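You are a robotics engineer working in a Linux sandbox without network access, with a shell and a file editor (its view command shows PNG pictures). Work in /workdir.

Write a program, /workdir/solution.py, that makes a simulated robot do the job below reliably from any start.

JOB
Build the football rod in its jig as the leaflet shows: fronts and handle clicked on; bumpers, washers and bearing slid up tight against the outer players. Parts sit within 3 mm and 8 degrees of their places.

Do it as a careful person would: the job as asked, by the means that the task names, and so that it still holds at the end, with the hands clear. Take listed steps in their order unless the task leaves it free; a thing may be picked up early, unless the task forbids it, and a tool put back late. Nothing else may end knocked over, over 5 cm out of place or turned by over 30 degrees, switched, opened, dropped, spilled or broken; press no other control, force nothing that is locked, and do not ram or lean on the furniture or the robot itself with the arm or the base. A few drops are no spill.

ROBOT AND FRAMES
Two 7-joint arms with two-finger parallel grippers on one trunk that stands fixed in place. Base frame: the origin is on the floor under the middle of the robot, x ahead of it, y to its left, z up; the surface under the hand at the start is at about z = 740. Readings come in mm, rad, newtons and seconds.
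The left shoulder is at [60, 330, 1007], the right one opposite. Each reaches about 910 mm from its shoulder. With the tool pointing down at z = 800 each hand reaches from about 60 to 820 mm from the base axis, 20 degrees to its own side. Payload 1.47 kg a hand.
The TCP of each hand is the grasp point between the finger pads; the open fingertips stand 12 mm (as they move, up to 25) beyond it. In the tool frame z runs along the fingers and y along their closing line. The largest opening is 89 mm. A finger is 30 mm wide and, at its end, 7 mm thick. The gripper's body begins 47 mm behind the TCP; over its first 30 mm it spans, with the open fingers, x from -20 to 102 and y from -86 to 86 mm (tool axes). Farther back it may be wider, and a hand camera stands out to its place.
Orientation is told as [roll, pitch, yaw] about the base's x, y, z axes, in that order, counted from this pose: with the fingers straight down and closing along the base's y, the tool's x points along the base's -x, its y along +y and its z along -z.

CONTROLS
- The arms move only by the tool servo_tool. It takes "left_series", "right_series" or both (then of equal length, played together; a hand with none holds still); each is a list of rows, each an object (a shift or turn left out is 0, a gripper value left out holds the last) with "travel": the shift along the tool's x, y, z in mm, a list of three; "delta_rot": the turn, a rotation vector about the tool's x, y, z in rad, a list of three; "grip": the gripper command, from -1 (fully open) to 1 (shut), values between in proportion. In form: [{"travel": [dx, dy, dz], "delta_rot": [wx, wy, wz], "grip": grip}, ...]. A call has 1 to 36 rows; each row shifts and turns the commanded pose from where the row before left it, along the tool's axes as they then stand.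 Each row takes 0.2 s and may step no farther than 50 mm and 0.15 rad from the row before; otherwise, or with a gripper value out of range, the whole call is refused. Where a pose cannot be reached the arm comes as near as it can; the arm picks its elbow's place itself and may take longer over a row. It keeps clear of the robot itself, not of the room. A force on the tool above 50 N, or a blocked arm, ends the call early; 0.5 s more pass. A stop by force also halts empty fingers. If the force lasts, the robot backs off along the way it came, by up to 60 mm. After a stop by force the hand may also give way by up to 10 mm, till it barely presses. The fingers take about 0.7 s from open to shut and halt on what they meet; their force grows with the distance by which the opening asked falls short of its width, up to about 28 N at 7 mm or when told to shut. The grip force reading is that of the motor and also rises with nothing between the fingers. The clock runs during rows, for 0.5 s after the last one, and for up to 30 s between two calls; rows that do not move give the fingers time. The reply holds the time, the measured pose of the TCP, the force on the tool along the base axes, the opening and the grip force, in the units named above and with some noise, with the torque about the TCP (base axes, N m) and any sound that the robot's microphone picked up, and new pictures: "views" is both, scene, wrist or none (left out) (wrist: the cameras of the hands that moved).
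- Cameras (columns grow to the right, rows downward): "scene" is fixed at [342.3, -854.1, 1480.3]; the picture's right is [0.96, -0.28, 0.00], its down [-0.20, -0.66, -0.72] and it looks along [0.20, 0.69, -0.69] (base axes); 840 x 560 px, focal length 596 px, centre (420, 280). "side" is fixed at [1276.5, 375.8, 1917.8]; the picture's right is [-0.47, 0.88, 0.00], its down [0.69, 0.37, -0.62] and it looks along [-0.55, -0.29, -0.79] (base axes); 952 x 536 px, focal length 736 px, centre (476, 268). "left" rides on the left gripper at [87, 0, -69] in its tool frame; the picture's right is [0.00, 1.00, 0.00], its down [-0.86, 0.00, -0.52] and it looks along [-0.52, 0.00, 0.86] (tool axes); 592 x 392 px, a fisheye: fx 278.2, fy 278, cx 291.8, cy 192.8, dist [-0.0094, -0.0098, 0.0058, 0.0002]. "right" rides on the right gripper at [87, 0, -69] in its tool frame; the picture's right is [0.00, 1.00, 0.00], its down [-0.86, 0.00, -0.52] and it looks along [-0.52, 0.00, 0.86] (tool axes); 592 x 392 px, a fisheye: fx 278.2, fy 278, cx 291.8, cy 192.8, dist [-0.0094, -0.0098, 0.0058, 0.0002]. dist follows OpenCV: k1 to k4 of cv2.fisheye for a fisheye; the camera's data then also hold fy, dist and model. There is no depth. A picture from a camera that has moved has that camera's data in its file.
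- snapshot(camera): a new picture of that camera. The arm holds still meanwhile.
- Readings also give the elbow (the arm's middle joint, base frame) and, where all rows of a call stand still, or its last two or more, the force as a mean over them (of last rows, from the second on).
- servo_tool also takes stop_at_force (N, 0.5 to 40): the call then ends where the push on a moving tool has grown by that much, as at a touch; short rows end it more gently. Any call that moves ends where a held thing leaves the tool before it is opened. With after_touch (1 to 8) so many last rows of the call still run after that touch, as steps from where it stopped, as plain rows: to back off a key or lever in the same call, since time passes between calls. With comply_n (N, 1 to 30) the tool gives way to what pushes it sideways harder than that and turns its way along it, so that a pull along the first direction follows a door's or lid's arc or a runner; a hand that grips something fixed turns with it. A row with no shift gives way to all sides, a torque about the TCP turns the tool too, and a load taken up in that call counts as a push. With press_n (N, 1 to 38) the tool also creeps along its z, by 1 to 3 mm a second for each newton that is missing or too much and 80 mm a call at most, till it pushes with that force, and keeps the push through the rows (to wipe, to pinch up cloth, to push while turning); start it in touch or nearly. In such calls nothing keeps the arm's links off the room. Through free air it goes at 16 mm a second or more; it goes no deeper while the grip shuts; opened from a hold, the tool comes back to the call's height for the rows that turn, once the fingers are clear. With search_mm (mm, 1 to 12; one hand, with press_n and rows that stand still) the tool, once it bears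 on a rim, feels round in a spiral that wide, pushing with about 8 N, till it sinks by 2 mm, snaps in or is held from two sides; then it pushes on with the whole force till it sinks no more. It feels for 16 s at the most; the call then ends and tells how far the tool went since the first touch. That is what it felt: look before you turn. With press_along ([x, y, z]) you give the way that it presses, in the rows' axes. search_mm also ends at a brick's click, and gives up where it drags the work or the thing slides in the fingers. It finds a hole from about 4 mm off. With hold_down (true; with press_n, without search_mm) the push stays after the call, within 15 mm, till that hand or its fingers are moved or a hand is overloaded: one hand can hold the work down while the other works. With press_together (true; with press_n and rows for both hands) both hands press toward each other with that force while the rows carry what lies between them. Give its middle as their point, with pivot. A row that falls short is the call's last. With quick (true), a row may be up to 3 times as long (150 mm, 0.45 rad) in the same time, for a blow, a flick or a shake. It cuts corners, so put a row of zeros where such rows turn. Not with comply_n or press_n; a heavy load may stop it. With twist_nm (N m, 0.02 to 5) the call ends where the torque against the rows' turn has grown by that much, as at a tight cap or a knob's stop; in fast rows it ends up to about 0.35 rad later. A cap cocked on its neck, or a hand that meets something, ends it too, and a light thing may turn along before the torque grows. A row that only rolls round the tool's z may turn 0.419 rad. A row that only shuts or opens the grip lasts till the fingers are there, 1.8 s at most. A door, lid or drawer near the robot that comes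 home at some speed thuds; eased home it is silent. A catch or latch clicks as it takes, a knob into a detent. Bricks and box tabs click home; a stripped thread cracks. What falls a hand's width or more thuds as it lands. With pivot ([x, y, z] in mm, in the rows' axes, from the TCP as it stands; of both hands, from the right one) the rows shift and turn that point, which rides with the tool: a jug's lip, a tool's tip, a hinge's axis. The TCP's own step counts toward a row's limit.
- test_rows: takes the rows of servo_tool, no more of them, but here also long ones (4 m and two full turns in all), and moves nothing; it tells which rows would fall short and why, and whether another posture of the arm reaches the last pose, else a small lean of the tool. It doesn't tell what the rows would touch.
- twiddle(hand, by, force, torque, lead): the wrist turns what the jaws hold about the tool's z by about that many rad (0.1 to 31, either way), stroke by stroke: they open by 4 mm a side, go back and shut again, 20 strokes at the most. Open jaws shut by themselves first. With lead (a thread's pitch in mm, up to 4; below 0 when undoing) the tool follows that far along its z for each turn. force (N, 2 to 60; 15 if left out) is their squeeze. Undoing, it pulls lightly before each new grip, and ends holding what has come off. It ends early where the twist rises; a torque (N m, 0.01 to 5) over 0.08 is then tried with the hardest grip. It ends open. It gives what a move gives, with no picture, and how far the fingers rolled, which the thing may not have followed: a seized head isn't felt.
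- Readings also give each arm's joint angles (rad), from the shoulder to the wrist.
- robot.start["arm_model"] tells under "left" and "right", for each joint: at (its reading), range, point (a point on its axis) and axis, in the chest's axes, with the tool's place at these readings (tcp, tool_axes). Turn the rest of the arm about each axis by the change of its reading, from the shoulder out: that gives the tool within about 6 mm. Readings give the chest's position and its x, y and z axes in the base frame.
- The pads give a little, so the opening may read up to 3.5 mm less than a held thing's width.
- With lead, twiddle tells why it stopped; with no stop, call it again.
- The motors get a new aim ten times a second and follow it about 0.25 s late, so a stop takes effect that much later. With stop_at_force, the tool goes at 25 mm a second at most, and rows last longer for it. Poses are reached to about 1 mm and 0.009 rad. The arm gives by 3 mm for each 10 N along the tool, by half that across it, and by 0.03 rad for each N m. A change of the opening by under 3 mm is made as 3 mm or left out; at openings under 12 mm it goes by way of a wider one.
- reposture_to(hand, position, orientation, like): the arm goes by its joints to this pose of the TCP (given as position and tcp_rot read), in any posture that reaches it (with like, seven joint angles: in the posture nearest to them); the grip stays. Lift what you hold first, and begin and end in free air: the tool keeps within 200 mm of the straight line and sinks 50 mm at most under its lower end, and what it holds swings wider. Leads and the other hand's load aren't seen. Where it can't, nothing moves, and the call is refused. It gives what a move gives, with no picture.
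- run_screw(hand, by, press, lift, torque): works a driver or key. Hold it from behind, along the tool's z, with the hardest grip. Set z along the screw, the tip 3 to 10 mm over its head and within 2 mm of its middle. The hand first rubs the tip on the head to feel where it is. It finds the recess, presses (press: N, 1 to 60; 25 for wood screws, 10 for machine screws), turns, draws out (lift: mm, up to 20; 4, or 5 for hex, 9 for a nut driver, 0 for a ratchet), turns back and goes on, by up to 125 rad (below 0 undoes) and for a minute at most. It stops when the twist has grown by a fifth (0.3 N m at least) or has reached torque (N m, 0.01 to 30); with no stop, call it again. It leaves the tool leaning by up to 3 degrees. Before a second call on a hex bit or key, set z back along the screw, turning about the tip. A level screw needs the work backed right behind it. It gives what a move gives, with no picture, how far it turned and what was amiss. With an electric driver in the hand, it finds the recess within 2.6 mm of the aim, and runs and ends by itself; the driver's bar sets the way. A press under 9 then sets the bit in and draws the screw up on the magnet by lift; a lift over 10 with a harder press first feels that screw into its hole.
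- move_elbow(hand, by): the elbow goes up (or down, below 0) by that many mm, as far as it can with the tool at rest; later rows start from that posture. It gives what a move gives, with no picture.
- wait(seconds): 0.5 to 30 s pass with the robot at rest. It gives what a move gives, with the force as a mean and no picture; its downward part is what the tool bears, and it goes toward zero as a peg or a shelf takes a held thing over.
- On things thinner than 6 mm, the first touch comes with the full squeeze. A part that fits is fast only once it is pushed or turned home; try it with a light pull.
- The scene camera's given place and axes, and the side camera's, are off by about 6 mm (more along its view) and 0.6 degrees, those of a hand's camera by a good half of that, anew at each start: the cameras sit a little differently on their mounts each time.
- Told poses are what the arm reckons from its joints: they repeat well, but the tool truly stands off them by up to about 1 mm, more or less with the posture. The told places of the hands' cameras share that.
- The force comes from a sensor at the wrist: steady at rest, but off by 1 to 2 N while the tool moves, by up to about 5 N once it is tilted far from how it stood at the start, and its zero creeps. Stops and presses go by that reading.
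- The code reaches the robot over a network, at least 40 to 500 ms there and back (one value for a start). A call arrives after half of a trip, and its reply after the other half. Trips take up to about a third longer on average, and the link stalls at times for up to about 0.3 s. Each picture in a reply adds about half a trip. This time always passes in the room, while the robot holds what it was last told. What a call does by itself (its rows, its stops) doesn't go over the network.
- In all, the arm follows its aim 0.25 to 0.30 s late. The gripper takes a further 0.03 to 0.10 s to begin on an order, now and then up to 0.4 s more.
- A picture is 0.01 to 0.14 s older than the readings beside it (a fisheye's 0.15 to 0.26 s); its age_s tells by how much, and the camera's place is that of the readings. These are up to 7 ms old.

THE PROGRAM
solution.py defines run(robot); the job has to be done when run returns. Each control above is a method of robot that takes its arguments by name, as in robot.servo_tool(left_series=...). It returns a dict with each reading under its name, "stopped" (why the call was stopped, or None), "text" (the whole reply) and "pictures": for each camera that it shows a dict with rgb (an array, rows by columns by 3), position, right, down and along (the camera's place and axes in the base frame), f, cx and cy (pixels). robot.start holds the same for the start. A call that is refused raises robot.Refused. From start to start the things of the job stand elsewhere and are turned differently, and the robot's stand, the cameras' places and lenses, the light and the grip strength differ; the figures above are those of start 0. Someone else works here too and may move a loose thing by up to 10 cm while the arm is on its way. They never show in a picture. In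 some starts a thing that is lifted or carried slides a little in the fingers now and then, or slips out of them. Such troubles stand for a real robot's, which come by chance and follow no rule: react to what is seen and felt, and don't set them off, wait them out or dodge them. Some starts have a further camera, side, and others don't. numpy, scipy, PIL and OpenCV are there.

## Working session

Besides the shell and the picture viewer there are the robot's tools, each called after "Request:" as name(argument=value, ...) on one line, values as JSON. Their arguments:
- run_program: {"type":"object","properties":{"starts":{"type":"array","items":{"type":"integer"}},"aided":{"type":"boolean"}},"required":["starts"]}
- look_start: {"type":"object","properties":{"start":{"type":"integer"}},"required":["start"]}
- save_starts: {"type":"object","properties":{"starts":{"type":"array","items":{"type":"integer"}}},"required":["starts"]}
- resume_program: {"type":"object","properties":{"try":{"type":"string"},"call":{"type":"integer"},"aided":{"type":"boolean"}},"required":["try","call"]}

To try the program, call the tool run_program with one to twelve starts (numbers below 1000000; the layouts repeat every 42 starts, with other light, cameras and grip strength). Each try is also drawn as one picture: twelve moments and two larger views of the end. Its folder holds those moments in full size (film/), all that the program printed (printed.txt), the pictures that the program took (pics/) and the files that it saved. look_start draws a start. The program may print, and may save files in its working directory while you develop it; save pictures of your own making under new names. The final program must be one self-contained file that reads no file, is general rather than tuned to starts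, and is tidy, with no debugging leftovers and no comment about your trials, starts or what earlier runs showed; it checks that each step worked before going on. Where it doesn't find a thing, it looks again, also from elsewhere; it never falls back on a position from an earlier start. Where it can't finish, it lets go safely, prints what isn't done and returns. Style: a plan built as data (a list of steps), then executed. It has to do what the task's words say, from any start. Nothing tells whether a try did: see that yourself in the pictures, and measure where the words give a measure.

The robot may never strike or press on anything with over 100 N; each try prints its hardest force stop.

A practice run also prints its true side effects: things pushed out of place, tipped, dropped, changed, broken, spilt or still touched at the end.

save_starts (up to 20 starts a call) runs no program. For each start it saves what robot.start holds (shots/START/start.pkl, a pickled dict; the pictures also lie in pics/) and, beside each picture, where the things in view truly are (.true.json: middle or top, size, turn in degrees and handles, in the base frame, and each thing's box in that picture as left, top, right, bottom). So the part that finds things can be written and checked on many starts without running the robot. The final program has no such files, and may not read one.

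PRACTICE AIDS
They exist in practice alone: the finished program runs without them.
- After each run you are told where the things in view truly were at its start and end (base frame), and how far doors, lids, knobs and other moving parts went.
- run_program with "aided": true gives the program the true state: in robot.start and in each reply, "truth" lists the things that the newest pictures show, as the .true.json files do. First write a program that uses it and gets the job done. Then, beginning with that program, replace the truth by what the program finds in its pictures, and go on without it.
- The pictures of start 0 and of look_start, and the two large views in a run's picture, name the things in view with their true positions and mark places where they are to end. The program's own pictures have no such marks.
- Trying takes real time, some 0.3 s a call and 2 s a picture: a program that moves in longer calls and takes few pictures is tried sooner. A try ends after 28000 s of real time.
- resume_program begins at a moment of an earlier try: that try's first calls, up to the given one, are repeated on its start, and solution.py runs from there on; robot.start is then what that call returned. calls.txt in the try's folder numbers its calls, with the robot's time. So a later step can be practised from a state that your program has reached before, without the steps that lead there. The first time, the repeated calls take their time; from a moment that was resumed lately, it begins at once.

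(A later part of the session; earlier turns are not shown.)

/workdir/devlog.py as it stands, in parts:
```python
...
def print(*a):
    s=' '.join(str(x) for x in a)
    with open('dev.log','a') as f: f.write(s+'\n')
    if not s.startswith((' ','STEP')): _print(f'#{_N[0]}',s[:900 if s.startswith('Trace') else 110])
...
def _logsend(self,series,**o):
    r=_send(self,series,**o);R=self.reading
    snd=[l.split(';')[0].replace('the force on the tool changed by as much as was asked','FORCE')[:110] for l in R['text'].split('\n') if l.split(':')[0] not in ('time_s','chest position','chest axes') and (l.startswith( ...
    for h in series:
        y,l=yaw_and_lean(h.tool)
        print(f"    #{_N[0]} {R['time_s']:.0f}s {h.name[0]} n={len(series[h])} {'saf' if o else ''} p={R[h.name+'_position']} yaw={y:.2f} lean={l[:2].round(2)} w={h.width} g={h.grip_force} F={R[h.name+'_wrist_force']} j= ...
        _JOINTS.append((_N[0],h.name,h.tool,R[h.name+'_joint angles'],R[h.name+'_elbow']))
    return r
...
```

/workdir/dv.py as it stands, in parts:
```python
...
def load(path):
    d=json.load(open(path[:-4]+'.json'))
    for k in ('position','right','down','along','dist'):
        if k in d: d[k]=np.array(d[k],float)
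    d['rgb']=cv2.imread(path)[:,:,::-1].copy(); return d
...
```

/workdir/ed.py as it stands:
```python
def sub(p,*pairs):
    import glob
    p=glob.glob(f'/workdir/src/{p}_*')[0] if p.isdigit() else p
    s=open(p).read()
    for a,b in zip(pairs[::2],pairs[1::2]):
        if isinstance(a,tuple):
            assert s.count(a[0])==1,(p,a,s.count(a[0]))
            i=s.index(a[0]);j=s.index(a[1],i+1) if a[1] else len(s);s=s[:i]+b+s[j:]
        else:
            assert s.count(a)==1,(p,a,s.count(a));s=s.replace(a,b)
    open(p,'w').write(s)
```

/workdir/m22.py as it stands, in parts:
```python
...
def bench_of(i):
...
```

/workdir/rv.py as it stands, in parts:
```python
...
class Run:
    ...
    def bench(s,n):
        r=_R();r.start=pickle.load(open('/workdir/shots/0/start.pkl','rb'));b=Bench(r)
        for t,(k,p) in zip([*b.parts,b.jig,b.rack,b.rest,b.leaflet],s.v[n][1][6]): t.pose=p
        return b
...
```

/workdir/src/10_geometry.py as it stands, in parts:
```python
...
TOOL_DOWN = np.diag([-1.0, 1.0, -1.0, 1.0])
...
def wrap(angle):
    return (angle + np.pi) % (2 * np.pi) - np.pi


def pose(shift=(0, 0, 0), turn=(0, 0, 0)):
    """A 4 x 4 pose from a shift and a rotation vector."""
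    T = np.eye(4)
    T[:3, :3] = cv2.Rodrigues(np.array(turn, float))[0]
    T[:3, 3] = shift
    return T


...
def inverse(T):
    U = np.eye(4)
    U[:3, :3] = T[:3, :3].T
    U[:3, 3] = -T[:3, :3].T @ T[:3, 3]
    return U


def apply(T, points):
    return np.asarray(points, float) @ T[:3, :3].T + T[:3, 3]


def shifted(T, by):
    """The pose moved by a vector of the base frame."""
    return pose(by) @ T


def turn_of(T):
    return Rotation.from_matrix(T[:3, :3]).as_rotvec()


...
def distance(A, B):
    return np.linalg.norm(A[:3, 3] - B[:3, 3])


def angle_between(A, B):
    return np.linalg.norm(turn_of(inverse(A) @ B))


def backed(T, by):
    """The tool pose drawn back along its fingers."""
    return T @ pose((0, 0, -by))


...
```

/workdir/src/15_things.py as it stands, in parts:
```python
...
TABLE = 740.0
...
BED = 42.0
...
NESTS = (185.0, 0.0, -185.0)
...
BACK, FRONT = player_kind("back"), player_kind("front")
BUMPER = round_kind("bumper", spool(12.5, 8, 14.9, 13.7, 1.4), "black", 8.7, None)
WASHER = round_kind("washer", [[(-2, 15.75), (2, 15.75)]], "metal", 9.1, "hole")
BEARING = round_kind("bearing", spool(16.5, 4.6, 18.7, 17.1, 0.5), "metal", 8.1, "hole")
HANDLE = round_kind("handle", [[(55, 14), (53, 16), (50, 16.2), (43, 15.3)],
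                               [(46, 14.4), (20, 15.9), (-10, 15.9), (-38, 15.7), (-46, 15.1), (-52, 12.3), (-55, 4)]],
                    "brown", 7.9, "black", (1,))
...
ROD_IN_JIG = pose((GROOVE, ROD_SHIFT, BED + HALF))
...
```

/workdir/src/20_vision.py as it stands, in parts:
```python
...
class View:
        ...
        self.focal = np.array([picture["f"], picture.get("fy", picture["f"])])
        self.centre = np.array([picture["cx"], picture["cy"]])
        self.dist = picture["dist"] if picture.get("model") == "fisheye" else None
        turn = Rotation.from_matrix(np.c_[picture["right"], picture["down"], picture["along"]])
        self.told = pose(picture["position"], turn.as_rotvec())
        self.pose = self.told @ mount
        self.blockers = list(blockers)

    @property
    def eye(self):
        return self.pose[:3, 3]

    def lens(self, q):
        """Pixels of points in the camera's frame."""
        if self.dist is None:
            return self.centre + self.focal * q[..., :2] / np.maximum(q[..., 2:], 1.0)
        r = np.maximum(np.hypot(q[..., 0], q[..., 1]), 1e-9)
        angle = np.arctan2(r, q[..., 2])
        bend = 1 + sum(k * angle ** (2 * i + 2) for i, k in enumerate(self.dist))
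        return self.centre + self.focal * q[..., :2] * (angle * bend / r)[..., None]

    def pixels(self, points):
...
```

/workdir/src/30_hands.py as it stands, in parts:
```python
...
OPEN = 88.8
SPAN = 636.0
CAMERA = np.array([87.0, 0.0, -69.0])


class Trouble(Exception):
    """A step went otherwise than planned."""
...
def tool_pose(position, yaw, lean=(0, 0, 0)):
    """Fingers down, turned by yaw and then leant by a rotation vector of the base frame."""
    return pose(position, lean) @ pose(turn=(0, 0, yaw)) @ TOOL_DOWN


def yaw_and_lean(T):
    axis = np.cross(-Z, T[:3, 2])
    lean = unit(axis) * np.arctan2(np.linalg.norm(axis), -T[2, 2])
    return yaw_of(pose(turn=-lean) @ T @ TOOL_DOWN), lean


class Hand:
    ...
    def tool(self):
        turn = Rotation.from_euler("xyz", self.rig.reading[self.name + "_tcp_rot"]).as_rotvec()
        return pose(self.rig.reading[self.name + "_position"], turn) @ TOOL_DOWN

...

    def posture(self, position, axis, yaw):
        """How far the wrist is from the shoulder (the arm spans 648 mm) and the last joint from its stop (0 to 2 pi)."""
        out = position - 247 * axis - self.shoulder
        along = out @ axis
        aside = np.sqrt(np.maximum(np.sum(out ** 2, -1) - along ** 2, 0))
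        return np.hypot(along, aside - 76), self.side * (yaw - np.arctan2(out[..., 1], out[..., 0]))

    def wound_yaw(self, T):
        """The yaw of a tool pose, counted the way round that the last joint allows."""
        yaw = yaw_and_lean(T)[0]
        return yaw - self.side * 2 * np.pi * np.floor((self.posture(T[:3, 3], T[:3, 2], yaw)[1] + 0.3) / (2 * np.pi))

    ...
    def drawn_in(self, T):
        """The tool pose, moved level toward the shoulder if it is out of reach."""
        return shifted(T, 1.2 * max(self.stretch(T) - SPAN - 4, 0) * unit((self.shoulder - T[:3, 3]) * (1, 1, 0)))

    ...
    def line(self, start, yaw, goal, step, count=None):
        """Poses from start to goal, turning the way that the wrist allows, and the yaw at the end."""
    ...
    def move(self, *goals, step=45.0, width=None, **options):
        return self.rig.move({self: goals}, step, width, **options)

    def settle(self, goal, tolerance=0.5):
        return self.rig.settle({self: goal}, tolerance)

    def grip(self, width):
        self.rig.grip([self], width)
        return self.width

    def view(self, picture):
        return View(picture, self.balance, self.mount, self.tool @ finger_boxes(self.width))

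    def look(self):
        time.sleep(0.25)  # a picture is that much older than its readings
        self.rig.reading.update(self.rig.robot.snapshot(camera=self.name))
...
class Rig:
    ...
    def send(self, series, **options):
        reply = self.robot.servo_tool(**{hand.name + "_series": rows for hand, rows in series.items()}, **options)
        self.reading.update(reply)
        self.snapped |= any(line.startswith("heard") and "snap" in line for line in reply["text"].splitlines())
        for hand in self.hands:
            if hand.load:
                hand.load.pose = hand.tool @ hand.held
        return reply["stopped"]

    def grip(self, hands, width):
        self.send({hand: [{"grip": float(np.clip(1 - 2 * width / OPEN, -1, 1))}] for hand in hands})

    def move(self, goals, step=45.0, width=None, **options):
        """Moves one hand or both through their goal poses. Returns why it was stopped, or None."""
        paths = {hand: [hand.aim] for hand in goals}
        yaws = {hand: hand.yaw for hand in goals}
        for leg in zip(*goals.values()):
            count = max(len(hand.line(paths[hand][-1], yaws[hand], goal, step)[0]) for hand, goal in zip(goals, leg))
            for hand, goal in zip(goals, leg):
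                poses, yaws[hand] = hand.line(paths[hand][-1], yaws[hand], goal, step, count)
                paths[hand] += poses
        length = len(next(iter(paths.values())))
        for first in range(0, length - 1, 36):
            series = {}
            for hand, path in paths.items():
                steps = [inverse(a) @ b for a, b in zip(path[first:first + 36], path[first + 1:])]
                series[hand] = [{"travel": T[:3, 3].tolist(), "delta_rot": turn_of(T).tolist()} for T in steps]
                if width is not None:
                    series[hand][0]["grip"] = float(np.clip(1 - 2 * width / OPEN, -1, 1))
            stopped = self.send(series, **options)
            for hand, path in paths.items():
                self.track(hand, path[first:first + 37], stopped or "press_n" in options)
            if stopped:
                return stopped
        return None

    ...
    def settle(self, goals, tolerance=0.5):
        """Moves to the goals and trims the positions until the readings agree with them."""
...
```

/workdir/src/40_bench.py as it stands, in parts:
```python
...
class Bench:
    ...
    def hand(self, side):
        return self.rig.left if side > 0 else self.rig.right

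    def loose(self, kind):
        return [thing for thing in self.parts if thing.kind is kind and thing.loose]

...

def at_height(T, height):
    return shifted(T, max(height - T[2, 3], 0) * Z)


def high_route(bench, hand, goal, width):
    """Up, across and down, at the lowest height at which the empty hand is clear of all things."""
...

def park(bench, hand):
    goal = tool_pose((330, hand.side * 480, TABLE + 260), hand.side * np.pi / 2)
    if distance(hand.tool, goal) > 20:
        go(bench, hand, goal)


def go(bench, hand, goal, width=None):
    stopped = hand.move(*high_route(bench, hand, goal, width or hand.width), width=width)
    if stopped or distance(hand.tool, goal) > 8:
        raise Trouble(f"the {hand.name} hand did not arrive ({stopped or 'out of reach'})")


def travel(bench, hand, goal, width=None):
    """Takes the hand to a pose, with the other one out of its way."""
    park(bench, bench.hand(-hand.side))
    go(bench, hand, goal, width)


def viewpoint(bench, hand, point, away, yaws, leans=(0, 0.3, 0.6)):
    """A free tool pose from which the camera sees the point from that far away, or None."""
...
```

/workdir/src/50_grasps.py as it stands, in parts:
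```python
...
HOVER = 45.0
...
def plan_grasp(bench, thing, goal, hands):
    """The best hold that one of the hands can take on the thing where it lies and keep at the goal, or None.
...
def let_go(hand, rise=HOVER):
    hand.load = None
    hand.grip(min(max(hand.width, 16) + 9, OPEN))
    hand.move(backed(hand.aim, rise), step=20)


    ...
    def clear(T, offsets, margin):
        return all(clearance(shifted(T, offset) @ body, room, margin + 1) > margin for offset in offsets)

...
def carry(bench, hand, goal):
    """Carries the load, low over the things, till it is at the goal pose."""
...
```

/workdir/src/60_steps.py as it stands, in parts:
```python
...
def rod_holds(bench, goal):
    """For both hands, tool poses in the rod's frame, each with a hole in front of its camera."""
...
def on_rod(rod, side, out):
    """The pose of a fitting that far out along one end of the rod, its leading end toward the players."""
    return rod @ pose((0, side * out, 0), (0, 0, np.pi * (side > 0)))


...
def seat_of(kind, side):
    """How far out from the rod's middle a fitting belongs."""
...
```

```bash
cd /workdir && cat > kin.py <<'E'
from dv2 import *
S=pickle.load(open('/workdir/shots/4/start.pkl','rb'))
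class Arm:
    def __init__(s,name):
        m=S['arm_model'][name];s.at=np.array(m['at']);s.ax=np.array(m['axis']);s.pt=np.array(m['point'])+S['chest position'];s.rng=np.array(m['range'])
        s.T0=pose(np.add(m['tcp'],S['chest position']));s.T0[:3,:3]=Rotation.from_matrix(np.array(m['tool_axes']).T).as_matrix()
    def fk(s,q):
        T=np.eye(4);A=[];P=[]
        for a,p,d in zip(s.ax,s.pt,q-s.at):
            A.append(T[:3,:3]@a);P.append(apply(T,p));T=T@pose(p,a*d)@pose(-p)
        T=T@s.T0;A=np.array(A);P=np.array(P)
        return T,np.vstack([np.cross(A,T[:3,3]-P).T,A.T]),P
    def ik(s,q,G,W=np.ones(7)):
        q=q.copy()
        for _ in range(8):
            T,J,P=s.fk(q);e=np.r_[G[:3,3]-T[:3,3],turn_of(G@inverse(T))]
            if np.abs(e[:3]).max()<.05 and np.abs(e[3:]).max()<1e-3: break
            sc=np.r_[[1e-3]*3,[1]*3];Js=J*sc[:,None]*W
            q+=W*(Js.T@np.linalg.solve(Js@Js.T+1e-5*np.eye(6),e*sc))
        return q
if __name__=='__main__':
    np.set_printoptions(suppress=True,precision=2,linewidth=150)
    from rv import Run
    R=Run('018.4');b=R.bench(3);L=R.p['joints'];last={}
    for n,name,T,q,el in L[:60]:
        h=getattr(b.rig,name);a=Arm(name);q=np.array(q)
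        if name in last and distance(last[name][0],T)+100*angle_between(last[name][0],T)>60:
            T0,q0=last[name];qq=q0.copy();off=inverse(T0)@a.fk(q0)[0]
            for G in h.line(T0,h.wound_yaw(T0),T,20)[0]: qq=a.ik(qq,G@off)
            print(n,name,q0,'->',q,'sim',qq,el)
        last[name]=(T,q)
E
python kin.py
```

```text
4 left [ 0.37  0.52 -0.03  1.67  0.02  0.96 -2.51] -> [ 0.55  0.39 -0.25  1.87  0.12  0.89 -1.33] sim [ 0.55  0.39 -0.25  1.87  0.12  0.89 -1.33] [201.8, 258.9, 1258.9]
6 left [ 0.55  0.39 -0.25  1.87  0.12  0.89 -1.33] -> [ 0.85  0.35 -0.47  1.97  0.21  0.87  0.26] sim [ 0.85  0.34 -0.48  1.97  0.2   0.87  0.26] [172.9, 238.1, 1266.0]
8 left [ 0.85  0.35 -0.47  1.97  0.21  0.87  0.26] -> [ 0.73  0.16 -0.24  2.53  0.37 -0.05  0.12] sim [ 0.74  0.16 -0.25  2.53  0.41 -0.04  0.09] [141.0, 275.0, 1288.0]
10 left [ 0.73  0.16 -0.24  2.53  0.37 -0.05  0.12] -> [ 0.7  -1.01 -0.84  2.41 -0.68  1.56 -1.39] sim [ 0.54 -0.88 -0.77  2.43 -0.57  1.46 -1.5 ] [-91.2, 507.0, 1192.9]
11 right [ 0.55 -0.9  -0.78  2.43 -0.58  1.46 -1.5 ] -> [ 2.37 -0.75 -2.03  1.77 -0.76  1.12 -2.24] sim [ 2.4  -0.72 -2.07  1.77 -0.72  1.1  -2.27] [249.0, -446.9, 1205.0]
13 right [ 2.37 -0.75 -2.03  1.77 -0.76  1.12 -2.24] -> [ 2.35 -0.5  -2.17  1.96 -0.51  0.95 -1.14] sim [ 2.34 -0.5  -2.17  1.96 -0.51  0.95 -1.14] [207.0, -416.8, 1251.1]
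15 right [ 2.35 -0.5  -2.17  1.96 -0.51  0.95 -1.14] -> [ 2.54 -0.29 -2.35  2.11 -0.28  0.84  0.36] sim [ 2.57 -0.28 -2.38  2.12 -0.26  0.84  0.35] [180.1, -366.0, 1277.0]
17 right [ 2.54 -0.29 -2.35  2.11 -0.28  0.84  0.36] -> [ 2.83 -0.08 -2.82  2.61 -0.84 -0.07  0.85] sim [ 3.03 -0.07 -3.    2.63 -0.67 -0.08  0.72] [136.1, -337.1, 1295.1]
19 right [ 2.83 -0.08 -2.82  2.61 -0.84 -0.07  0.85] -> [ 3.05 -0.98 -2.07  0.86 -0.82  1.63 -2.5 ] sim [ 3.07 -0.96 -2.12  0.86 -0.78  1.62 -2.51] [320.0, -306.9, 1148.9]
21 right [ 3.05 -0.98 -2.07  0.86 -0.82  1.63 -2.5 ] -> [ 2.35 -0.79 -2.27  1.46 -0.74  0.91 -1.34] sim [ 2.35 -0.8  -2.26  1.46 -0.76  0.91 -1.33] [251.8, -465.9, 1188.8]
23 right [ 2.35 -0.79 -2.27  1.46 -0.74  0.91 -1.34] -> [ 1.81  0.2  -1.83  2.02  0.2   1.18 -1.67] sim [ 1.48 -0.22 -1.33  2.02 -0.23  1.19 -1.33] [99.1, -274.9, 1297.0]
25 right [ 1.81  0.2  -1.83  2.02  0.2   1.18 -1.67] -> [ 1.98  0.68 -2.62  2.46  0.33  1.31 -2.4 ] sim [ 2.01  0.67 -2.64  2.46  0.32  1.31 -2.39] [24.0, -183.1, 1263.1]
26 left [ 0.7  -1.01 -0.84  2.41 -0.68  1.56 -1.39] -> [ 1.52 -0.24 -1.36  2.01 -0.25  1.2  -1.31] sim [ 1.52 -0.24 -1.36  2.01 -0.25  1.2  -1.31] [108.0, 391.9, 1294.0]
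28 left [ 1.52 -0.24 -1.36  2.01 -0.25  1.2  -1.31] -> [ 0.69 -1.01 -0.83  2.41 -0.68  1.55 -1.39] sim [ 0.69 -1.01 -0.83  2.41 -0.68  1.55 -1.39] [-91.2, 507.1, 1193.2]
29 right [ 1.98  0.68 -2.62  2.46  0.33  1.31 -2.4 ] -> [ 1.22  1.32 -1.8   2.58  1.24  1.48  1.59] sim [ 1.23  1.28 -1.8   2.58  1.23  1.44  1.6 ] [204.0, -83.0, 1091.1]
36 right [ 1.19  1.33 -1.56  2.61  1.45  1.36  1.56] -> [ 1.37  1.1  -1.54  2.46  1.28  1.19 -1.02] sim [ 1.37  1.15 -1.55  2.46  1.31  1.23 -1.03] [162.8, -83.0, 1136.9]
37 right [ 1.37  1.1  -1.54  2.46  1.28  1.19 -1.02] -> [ 1.51  1.29 -1.35  1.54  1.28  1.36  0.03] sim [ 1.51  1.28 -1.34  1.54  1.27  1.36  0.04] [128.0, -48.9, 1077.0]
38 right [ 1.51  1.29 -1.35  1.54  1.28  1.36  0.03] -> [ 1.2   1.33 -1.31  0.93  1.22  1.51  0.32] sim [ 1.2   1.34 -1.33  0.93  1.24  1.52  0.31] [211.0, -80.0, 1064.1]
47 right [ 1.19  1.32 -1.34  0.9   1.23  1.55  0.33] -> [ 1.92  1.12 -1.7   2.6   1.22  1.25 -0.5 ] sim [ 1.92  1.14 -1.7   2.6   1.23  1.27 -0.5 ] [18.8, -66.9, 1141.1]
55 right [ 1.85  1.13 -1.53  2.61  1.36  1.17 -0.55] -> [ 1.36  1.2  -1.39  1.59  1.2   1.4  -0.15] sim [ 1.36  1.2  -1.39  1.59  1.19  1.39 -0.15] [167.1, -70.1, 1104.1]
62 right [ 1.37  1.16 -1.4   1.59  1.16  1.4  -0.15] -> [ 0.42  0.38 -0.44  2.08  0.24  0.73 -3.06] sim [ 1.03  0.74 -1.16  2.02  0.85  0.97 -3.46] [209.0, -287.9, 1260.9]
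68 right [ 0.21  0.45 -0.21  2.09  0.16  0.61 -3.  ] -> [ 0.82  0.53 -0.76  1.94  0.48  0.85 -0.2 ] sim [ 0.82  0.53 -0.76  1.94  0.48  0.86 -0.2 ] [210.1, -222.1, 1240.2]
76 left [ 0.69 -1.01 -0.83  2.41 -0.68  1.55 -1.39] -> [ 3.05 -1.37 -1.87  0.9  -1.44  1.25 -0.81] sim [ 3.18 -1.16 -2.41  0.92 -0.9   1.03 -0.9 ] [354.0, 308.2, 1051.0]
77 right [ 0.86  0.51 -0.79  1.93  0.46  0.89 -0.16] -> [ 0.44  0.85 -0.41  1.37  0.37  0.7  -1.58] sim [ 0.43  0.85 -0.39  1.37  0.35  0.7  -1.56] [296.3, -241.0, 1163.9]
```

```bash
cd /workdir && cat m22.py m25.py
```

```text
# offline: planner on the true layouts
from dv2 import *
import time,sys
JJ=pickle.load(open('tmp/jigs.pkl','rb'))
class R: pass
def bench_of(i):
    r=R();r.start=pickle.load(open(f'shots/{i}/start.pkl','rb'));b=Bench(r);T=truth(i)
    def tt(n): return sorted([t for t in T if t['name'].endswith(n)],key=lambda t:-t['centre'][1])
    b.jig.pose=JJ[i].copy();b.jig.pose[0,3]=531 if JJ[i][0,3]<555 else 581
    for k,ts in ((BACK,tt('back')),(FRONT,tt('front'))):
        for th,t in zip(b.loose(k),ts): th.pose=flat_pose(*t['centre'][:2],740,np.radians(t['yaw']+90))
    t=tt('football rod')[0];b.rod.pose=flat_pose(*t['centre'],np.radians(t['yaw']+180));b.rest.pose=b.leaflet.pose=shifted(b.rod.pose,-32*Z)
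    t=tt('bearing')[0];b.rack.pose=flat_pose(*t['centre'][:2],740,np.radians(t['yaw']+180))@pose((0,30,0))
    for th,(_,s) in zip(b.fittings,RACK_SEATS): th.pose=b.rack.pose@s
    return b
def d(p):
    y,l=yaw_and_lean(p.stance@p.grasp.tool);r=inverse(p.grasp.tool)[:3,3]
    return f"{p.hand.name[0]}{p.cost:.1f}"+(f"(s{p.grasp.tool[0,3]:.0f} l{np.linalg.norm(l):.1f})" if p.thing.kind in (BACK,FRONT) else f"(a{r[0]:.0f} d{tip_length(p.grasp.width)-r[2]:.0f} l{l[0]:.1f},{l[1]:.1f})" if p.cost>.7 else "")
if __name__=='__main__':
  for i in range(20):
    b=bench_of(i);s=f'{i}:';t=time.time()
    def do(kind,goal,hands,seat=None):
        ps=[p for p in (plan_grasp(b,th,goal,hands) for th in b.loose(kind)) if p]
        if ps: p=min(ps,key=lambda p:p.cost);o=d(p)
        else:
            ps=[p for th in b.loose(kind) for spot in list(free_spots(b,th))[:4] for p in [plan_grasp(b,th,spot,b.rig.hands)] if p]
            if not ps: th=b.loose(kind)[0];th.loose=False;th.pose=goal;return ' NONE'
            p=ps[0];o='RELAY'+d(p)
        p.thing.loose=False;p.thing.pose=goal if seat is None else seat;return ' '+o
    for y in NESTS: s+=do(BACK,b.jig.pose@pose((0,y,BED)),b.rig.hands)
    G=b.jig.pose@ROD_IN_JIG
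    try: s+=f" rod{np.linalg.norm(yaw_and_lean(rod_holds(b,G)[b.rig.left])[1]):.1f}"
    except Trouble: s+=' NOROD'
    b.rod.pose=G
    for y in NESTS[::-1]: s+=do(FRONT,b.jig.pose@pose((0,y,56)),b.rig.hands)
    s+=' |'
    for k,sd in ((BUMPER,1),(BUMPER,-1),(WASHER,1),(WASHER,-1),(BEARING,-1),(HANDLE,-1)): s+=do(k,on_rod(G,sd,370+k.half_length+12),[b.hand(sd)],on_rod(G,sd,seat_of(k,sd))).replace('s0 ','').replace('s-0 ','').replace('l0.0/0.0','')
    print(s.replace(' l0.0/0.0','').replace('()',''),f'{time.time()-t:.0f}s')
from m22 import *
np.set_printoptions(suppress=True,precision=1)
ims=[]
for i,kind,n in ((3,BACK,1),(1,BACK,0),(4,FRONT,2),(9,WASHER,-1),(4,BUMPER,1),(4,HANDLE,-1)):
    b=bench_of(i);G=b.jig.pose@ROD_IN_JIG
    if kind is not BACK: b.rod.pose=G
    goal=b.jig.pose@pose((0,NESTS[n],BED+17+14*(kind is FRONT))) if kind in(BACK,FRONT) else on_rod(G,n,370+kind.half_length+22)
    p=min((p for p in (plan_grasp(b,th,goal,b.rig.hands if kind in(BACK,FRONT) else [b.hand(n)]) for th in b.loose(kind)) if p),key=lambda p:p.cost)
    h=p.hand;h.load,h.held=p.thing,inverse(p.grasp.tool);h.aim=p.stance@p.grasp.tool;h.yaw=h.wound_yaw(h.aim);b.rig.reading[h.name+'_width']=p.grasp.width
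    t=time.time();path=low_route(b,h,h.aim,goal@p.grasp.tool);print(len(path),f'{time.time()-t:.1f}s',[int(T[2,3]-740) for T in path], min(clearance(T@h.boxes(h.width),b.room(h.load)) for T in path))
    im=np.dstack([np.clip((height_map(b.boxes(h.load))-750)*3,0,255).astype(np.uint8)]*3);im=cv2.resize(im,None,fx=2,fy=2,interpolation=0)
    for T in path:
        q=[(apply(T@h.held,e)[:2]-GRID[0,0])/2.5 for e in((-60,0,0),(60,0,0))] if kind in(BACK,FRONT) else [(T[:2,3]-GRID[0,0])/2.5]*2
        cv2.line(im,*[tuple(int(v) for v in a[::-1]) for a in q],(255,int(np.clip(255-(T[2,3]-785)*5,0,255)),0),1 if kind in(BACK,FRONT) else 3)
    ims.append(im[:300][::-1,::-1])
tile(ims,2)
```

```bash
cd /workdir && cat > fake.py <<'E'
"""kinematic stand-in robot for posture studies"""
import m22,kin,sys
from m22 import *
from kin import Arm
class Refused(Exception): pass
class Fake:
    Refused=Refused
    def __init__(s,start):
        s.start=start;s.arm={n:Arm(n) for n in('left','right')};s.q={n:np.array(start[n+'_joint angles']) for n in s.arm};s.w={n:88. for n in s.arm}
        s.aim={n:s.arm[n].fk(s.q[n])[0] for n in s.arm};s.log=[];s.calls={'servo':0,'elbow':0,'rep':0}
    def reply(s,text=''):
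        r={'stopped':None,'text':text}
        for n in s.arm:
            T=s.aim[n];r[n+'_position']=T[:3,3].tolist();r[n+'_tcp_rot']=Rotation.from_matrix((T@TOOL_DOWN)[:3,:3]).as_euler('xyz').tolist();r[n+'_joint angles']=s.q[n].tolist();r[n+'_width']=s.w[n]
        return r
    def servo_tool(s,**k):
        s.calls['servo']+=1
        for n in s.arm:
            for row in k.get(n+'_series',[]):
                if 'grip' in row: s.w[n]=(1-row['grip'])*44.4
                s.aim[n]=s.aim[n]@pose(row.get('travel',(0,0,0)),row.get('delta_rot',(0,0,0)));s.q[n]=s.arm[n].ik(s.q[n],s.aim[n]);s.log.append((n,s.q[n].copy()))
        return s.reply()
    def null(s,n,grad,steps):
        a=s.arm[n]
        for _ in range(steps):
            T,J,P=a.fk(s.q[n]);v=np.linalg.svd(J*np.r_[[1e-3]*3,[1]*3][:,None])[2][-1];g=grad(s.q[n],v)
            if abs(g)<1: break
            s.q[n]=a.ik(s.q[n]+np.sign(g)*min(.06,abs(g)*.002)*v,s.aim[n])
    def move_elbow(s,hand,by):
        s.calls['elbow']+=1;a=s.arm[hand];s.null(hand,lambda q,v:(a.fk(q+1e-3*v)[2][3,2]-a.fk(q)[2][3,2])*1e3,60);return s.reply()
    def reposture_to(s,hand,position,orientation,like):
        s.calls['rep']+=1;a=s.arm[hand];G=pose(position,Rotation.from_euler('xyz',orientation).as_rotvec())@TOOL_DOWN;q=np.array(like);T0=a.fk(q)[0];d=turn_of(G@inverse(T0))
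        for t in np.linspace(.1,1,10):
            H=pose(turn=d*t)@T0;H[:3,3]=T0[:3,3]+(G[:3,3]-T0[:3,3])*t;q=a.ik(q,H)
        s.q[hand]=q;s.aim[hand]=G;s.null(hand,lambda q,v:100*(like-q)@v,30);return s.reply()
def play(i,rng=None):
    b=bench_of(i);f=Fake(b.rig.robot.start);b.rig.robot=f;b.rig.reading.update(f.reply())
    for h in b.rig.hands: h.aim=h.tool
    out=[]
    def note(tag):
        if f.log:
            Q=np.array([q for n,q in f.log]);r=f.arm['left'].rng;m=np.minimum(Q-r[:,0],r[:,1]-Q).min(0);f.log.clear()
            out.append((tag,np.abs(Q[:,2]).max(),m))
    def do(kind,goal,hands,end):
        ps=[p for p in (plan_grasp(b,th,goal,hands) for th in b.loose(kind)) if p]
        if not ps: th=b.loose(kind)[0];th.loose=False;th.pose=end;return
        p=min(ps,key=lambda p:p.cost);h=p.hand
        travel(b,h,backed(p.stance@p.grasp.tool,HOVER),p.opening);h.move(p.stance@p.grasp.tool);h.grip(p.grasp.width);note('go')
        h.load,h.held=p.thing,inverse(p.grasp.tool);carry(b,h,goal);h.move(end@p.grasp.tool);let_go(h);note(kind.name[:3]+h.name[0])
        p.thing.loose=False;p.thing.pose=end
    for y in NESTS: g=b.jig.pose@pose((0,y,BED));do(BACK,shifted(g,17*Z),b.rig.hands,g)
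    G=b.jig.pose@ROD_IN_JIG;holds=rod_holds(b,G)
    for h,T in holds.items(): go(b,h,backed(b.rod.pose@T,40),36)
    for R in (b.rod.pose,shifted(b.rod.pose,60*Z),shifted(G,30*Z),G): b.rig.move({h:[R@T] for h,T in holds.items()})
    b.rig.move({h:[backed(h.aim,40)] for h in holds});note('rod');b.rod.pose=G
    for y in NESTS[::-1]: g=b.jig.pose@pose((0,y,56));do(FRONT,shifted(g,17*Z),b.rig.hands,g)
    for k,sd in ((BUMPER,1),(BUMPER,-1),(WASHER,1),(WASHER,-1),(BEARING,-1),(HANDLE,-1)): do(k,on_rod(G,sd,370+k.half_length+12),[b.hand(sd)],on_rod(G,sd,seat_of(k,sd)))
    print(i,' '.join(f"{t}:{w:.1f}"+''.join(f"!j{j+1}={x:.2f}" for j,x in enumerate(m) if x<.12) for t,w,m in out if w>.9 or m.min()<.12),f.calls,flush=True)
if __name__=='__main__':
    for i in map(int,sys.argv[1:]):
        try: play(i)
        except Trouble as t: print(i,t)
E
time python fake.py 0 1 2 3 4 5 6 7
```

```text
0 bacr:0.9!j7=-0.32 rod:1.3!j7=-0.07 go:2.7 frol:0.6!j7=0.10 go:2.6 bumr:1.1 go:2.7 go:2.6 wasr:1.1 go:1.1 bear:1.2 go:1.2 hanr:1.1 {'servo': 109, 'elbow': 0, 'rep': 0}
1 bacr:1.2 bacr:0.9 rod:1.0 go:1.0 go:1.0 go:1.0 wasr:1.0 go:1.0 bear:1.0 go:1.0 hanr:1.0 {'servo': 106, 'elbow': 0, 'rep': 0}
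2 rod:2.4 go:2.1 frol:1.7 go:2.1 frol:2.4 go:2.7 frol:2.7 go:2.1 buml:2.1 go:1.8 go:2.2 wasl:2.2 go:2.5 wasr:2.5 go:2.1 bear:2.2 go:2.3 hanr:2.3 {'servo': 107, 'elbow': 0, 'rep': 0}
3 bacr:1.0 go:0.9 bacr:1.1 rod:1.1 go:1.4 go:0.9 go:2.4!j1=-0.41 bumr:2.4!j1=-0.42 go:2.1 go:1.3 {'servo': 107, 'elbow': 0, 'rep': 0}
4 go:1.6!j7=0.06 bacr:2.4!j1=-0.45 go:2.4!j1=-0.45 bacr:2.3!j1=0.10 go:2.3 bacr:2.3 rod:2.2 go:2.4!j1=-0.62 fror:2.4!j1=-0.59 go:2.1 go:1.2 bumr:1.3 go:2.7 go:2.6!j1=-0.07 wasr:2.4!j1=-0.05 go:2.4!j1=0.06 bear:2.4!j1=0.07 go:2.4 hanr:2.4 {'servo': 108, 'elbow': 0, 'rep': 0}
5 rod:1.1 go:1.7 frol:1.5 go:1.2 frol:1.6 go:1.1!j7=0.10 frol:1.5!j7=0.11 go:1.3 buml:1.1 go:3.0!j3=0.10 bumr:0.9 go:2.9!j1=0.04 wasl:2.6!j1=0.05 go:2.9 wasr:1.1 go:1.1 bear:1.1 go:1.2 hanr:1.1 {'servo': 107, 'elbow': 0, 'rep': 0}
6 bacr:0.5!j7=0.03 rod:1.1 go:1.2 frol:1.5 go:1.3 frol:1.5 go:1.6 frol:1.4!j7=-0.32 go:0.9!j7=-0.03 buml:1.1 go:2.6 go:2.5 wasl:0.9 go:1.3 {'servo': 108, 'elbow': 0, 'rep': 0}
7 rod:1.1 go:1.0!j7=-0.16 frol:1.4!j7=-0.15 go:1.1 frol:1.2 go:1.1 frol:1.3 go:1.2 buml:1.0 go:2.6 go:2.5 wasl:1.3 go:2.4 {'servo': 110, 'elbow': 0, 'rep': 0}
real	0m16.809s
user	0m16.777s
sys	0m0.224s
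```

```bash
cd /workdir && python - <<'E'
from ed import sub
sub('30','''    def posture(self, position, axis, yaw):''','''    @property
    def twist(self):
        """How far the upper arm is rolled from the posture with the elbow up. Rows let it drift toward the joints' ends."""
        return abs(self.rig.reading[self.name + "_joint angles"][2])

    def posture(self, position, axis, yaw):''',
'out = position - 247 * axis - self.shoulder','out = position - WRIST * axis - self.shoulder',
'SPAN = 636.0\n','SPAN = 636.0\nWRIST = 247.0\n',
'''    def settle(self, goal, tolerance=0.5):
        return self.rig.settle({self: goal}, tolerance)
''','''    def settle(self, goal, tolerance=0.5):
        return self.rig.settle({self: goal}, tolerance)

    def swing(self, goal):
        """Goes by the joints to a pose high in the air with the fingers down, and ends with the elbow up."""
        robot, out, yaw = self.rig.robot, goal[:3, 3] - self.shoulder, self.wound_yaw(goal)
        like = [-self.side * np.arctan2(out[1], out[0]), 0, 0, 2, 0, 1.2, self.posture(goal[:3, 3], -Z, yaw)[1] - np.pi]
        with suppress(robot.Refused):
            self.rig.reading.update(robot.reposture_to(hand=self.name, position=goal[:3, 3].tolist(),
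                                                       orientation=[0, 0, float(wrap(yaw))], like=[float(a) for a in like]))
            self.aim, self.yaw = self.tool, self.wound_yaw(self.tool)
''',
'''        return reply["stopped"]
''','''        return reply["stopped"] or ("out of reach" if "out of reach" in reply["text"] else None)
''')
sub('40',('def park(bench, hand):','def travel('),'''def park(bench, hand):
    goal = tool_pose((330, hand.side * 480, HIGH), hand.side * np.pi / 2)
    if distance(hand.tool, goal) > 20:
        go(bench, hand, goal)


def go(bench, hand, goal, width=None):
    """Takes an empty hand to a pose. A long way is made high up by the joints, as is any with a twisted arm."""
    if distance(hand.tool, goal) > 200 or hand.twist > 0.8:
        if hand.tool[2, 3] < HIGH - 30:
            hand.move(hand.drawn_in(at_height(hand.aim, HIGH)))
        if hand.tool[2, 3] > HIGH - 90:
            hand.swing(hand.drawn_in(tool_pose((*backed(goal, WRIST)[:2, 3], HIGH), yaw_and_lean(goal)[0])))
    stopped = hand.move(*high_route(bench, hand, goal, width or hand.width), width=width)
    if distance(hand.tool, goal) > 8 or angle_between(hand.tool, goal) > 0.1:
        raise Trouble(f"the {hand.name} hand did not arrive ({stopped})")


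''','def at_height(T, height):','HIGH = TABLE + 240\n\n\ndef at_height(T, height):')
E
time python fake.py 0 1 2 3 4 5 6 7 8 9 10 11 12 13 14 15 16 17 18 19
```

```text
0 bacr:0.2!j7=-0.06 go:0.9 {'servo': 119, 'elbow': 0, 'rep': 16}
1  {'servo': 116, 'elbow': 0, 'rep': 16}
2 go:1.0 {'servo': 116, 'elbow': 0, 'rep': 16}
3  {'servo': 115, 'elbow': 0, 'rep': 16}
4 bacr:0.5!j7=0.11 {'servo': 117, 'elbow': 0, 'rep': 16}
5  {'servo': 117, 'elbow': 0, 'rep': 16}
6 frol:0.4!j7=-0.03 {'servo': 118, 'elbow': 0, 'rep': 16}
7  {'servo': 120, 'elbow': 0, 'rep': 17}
8 buml:0.9 go:1.0 {'servo': 115, 'elbow': 0, 'rep': 15}
9  {'servo': 115, 'elbow': 0, 'rep': 17}
10 bacr:0.3!j7=-0.07 go:0.6!j7=0.10 frol:0.4!j7=0.03 {'servo': 117, 'elbow': 0, 'rep': 16}
11 bacl:1.0 go:1.2 rod:1.0 go:1.2 frol:1.1 go:0.9!j7=0.07 frol:0.8!j7=0.01 {'servo': 118, 'elbow': 0, 'rep': 16}
12  {'servo': 89, 'elbow': 0, 'rep': 12}
13 frol:0.2!j7=-0.07 {'servo': 118, 'elbow': 0, 'rep': 16}
14  {'servo': 115, 'elbow': 0, 'rep': 16}
15 buml:1.0 go:1.1 {'servo': 119, 'elbow': 0, 'rep': 17}
16 frol:0.4!j7=-0.02 {'servo': 119, 'elbow': 0, 'rep': 17}
17  {'servo': 115, 'elbow': 0, 'rep': 16}
18 frol:0.4!j7=-0.06 {'servo': 117, 'elbow': 0, 'rep': 16}
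19 frol:0.4!j7=0.12 {'servo': 119, 'elbow': 0, 'rep': 16}
real	0m39.809s
user	0m39.467s
sys	0m0.500s
```

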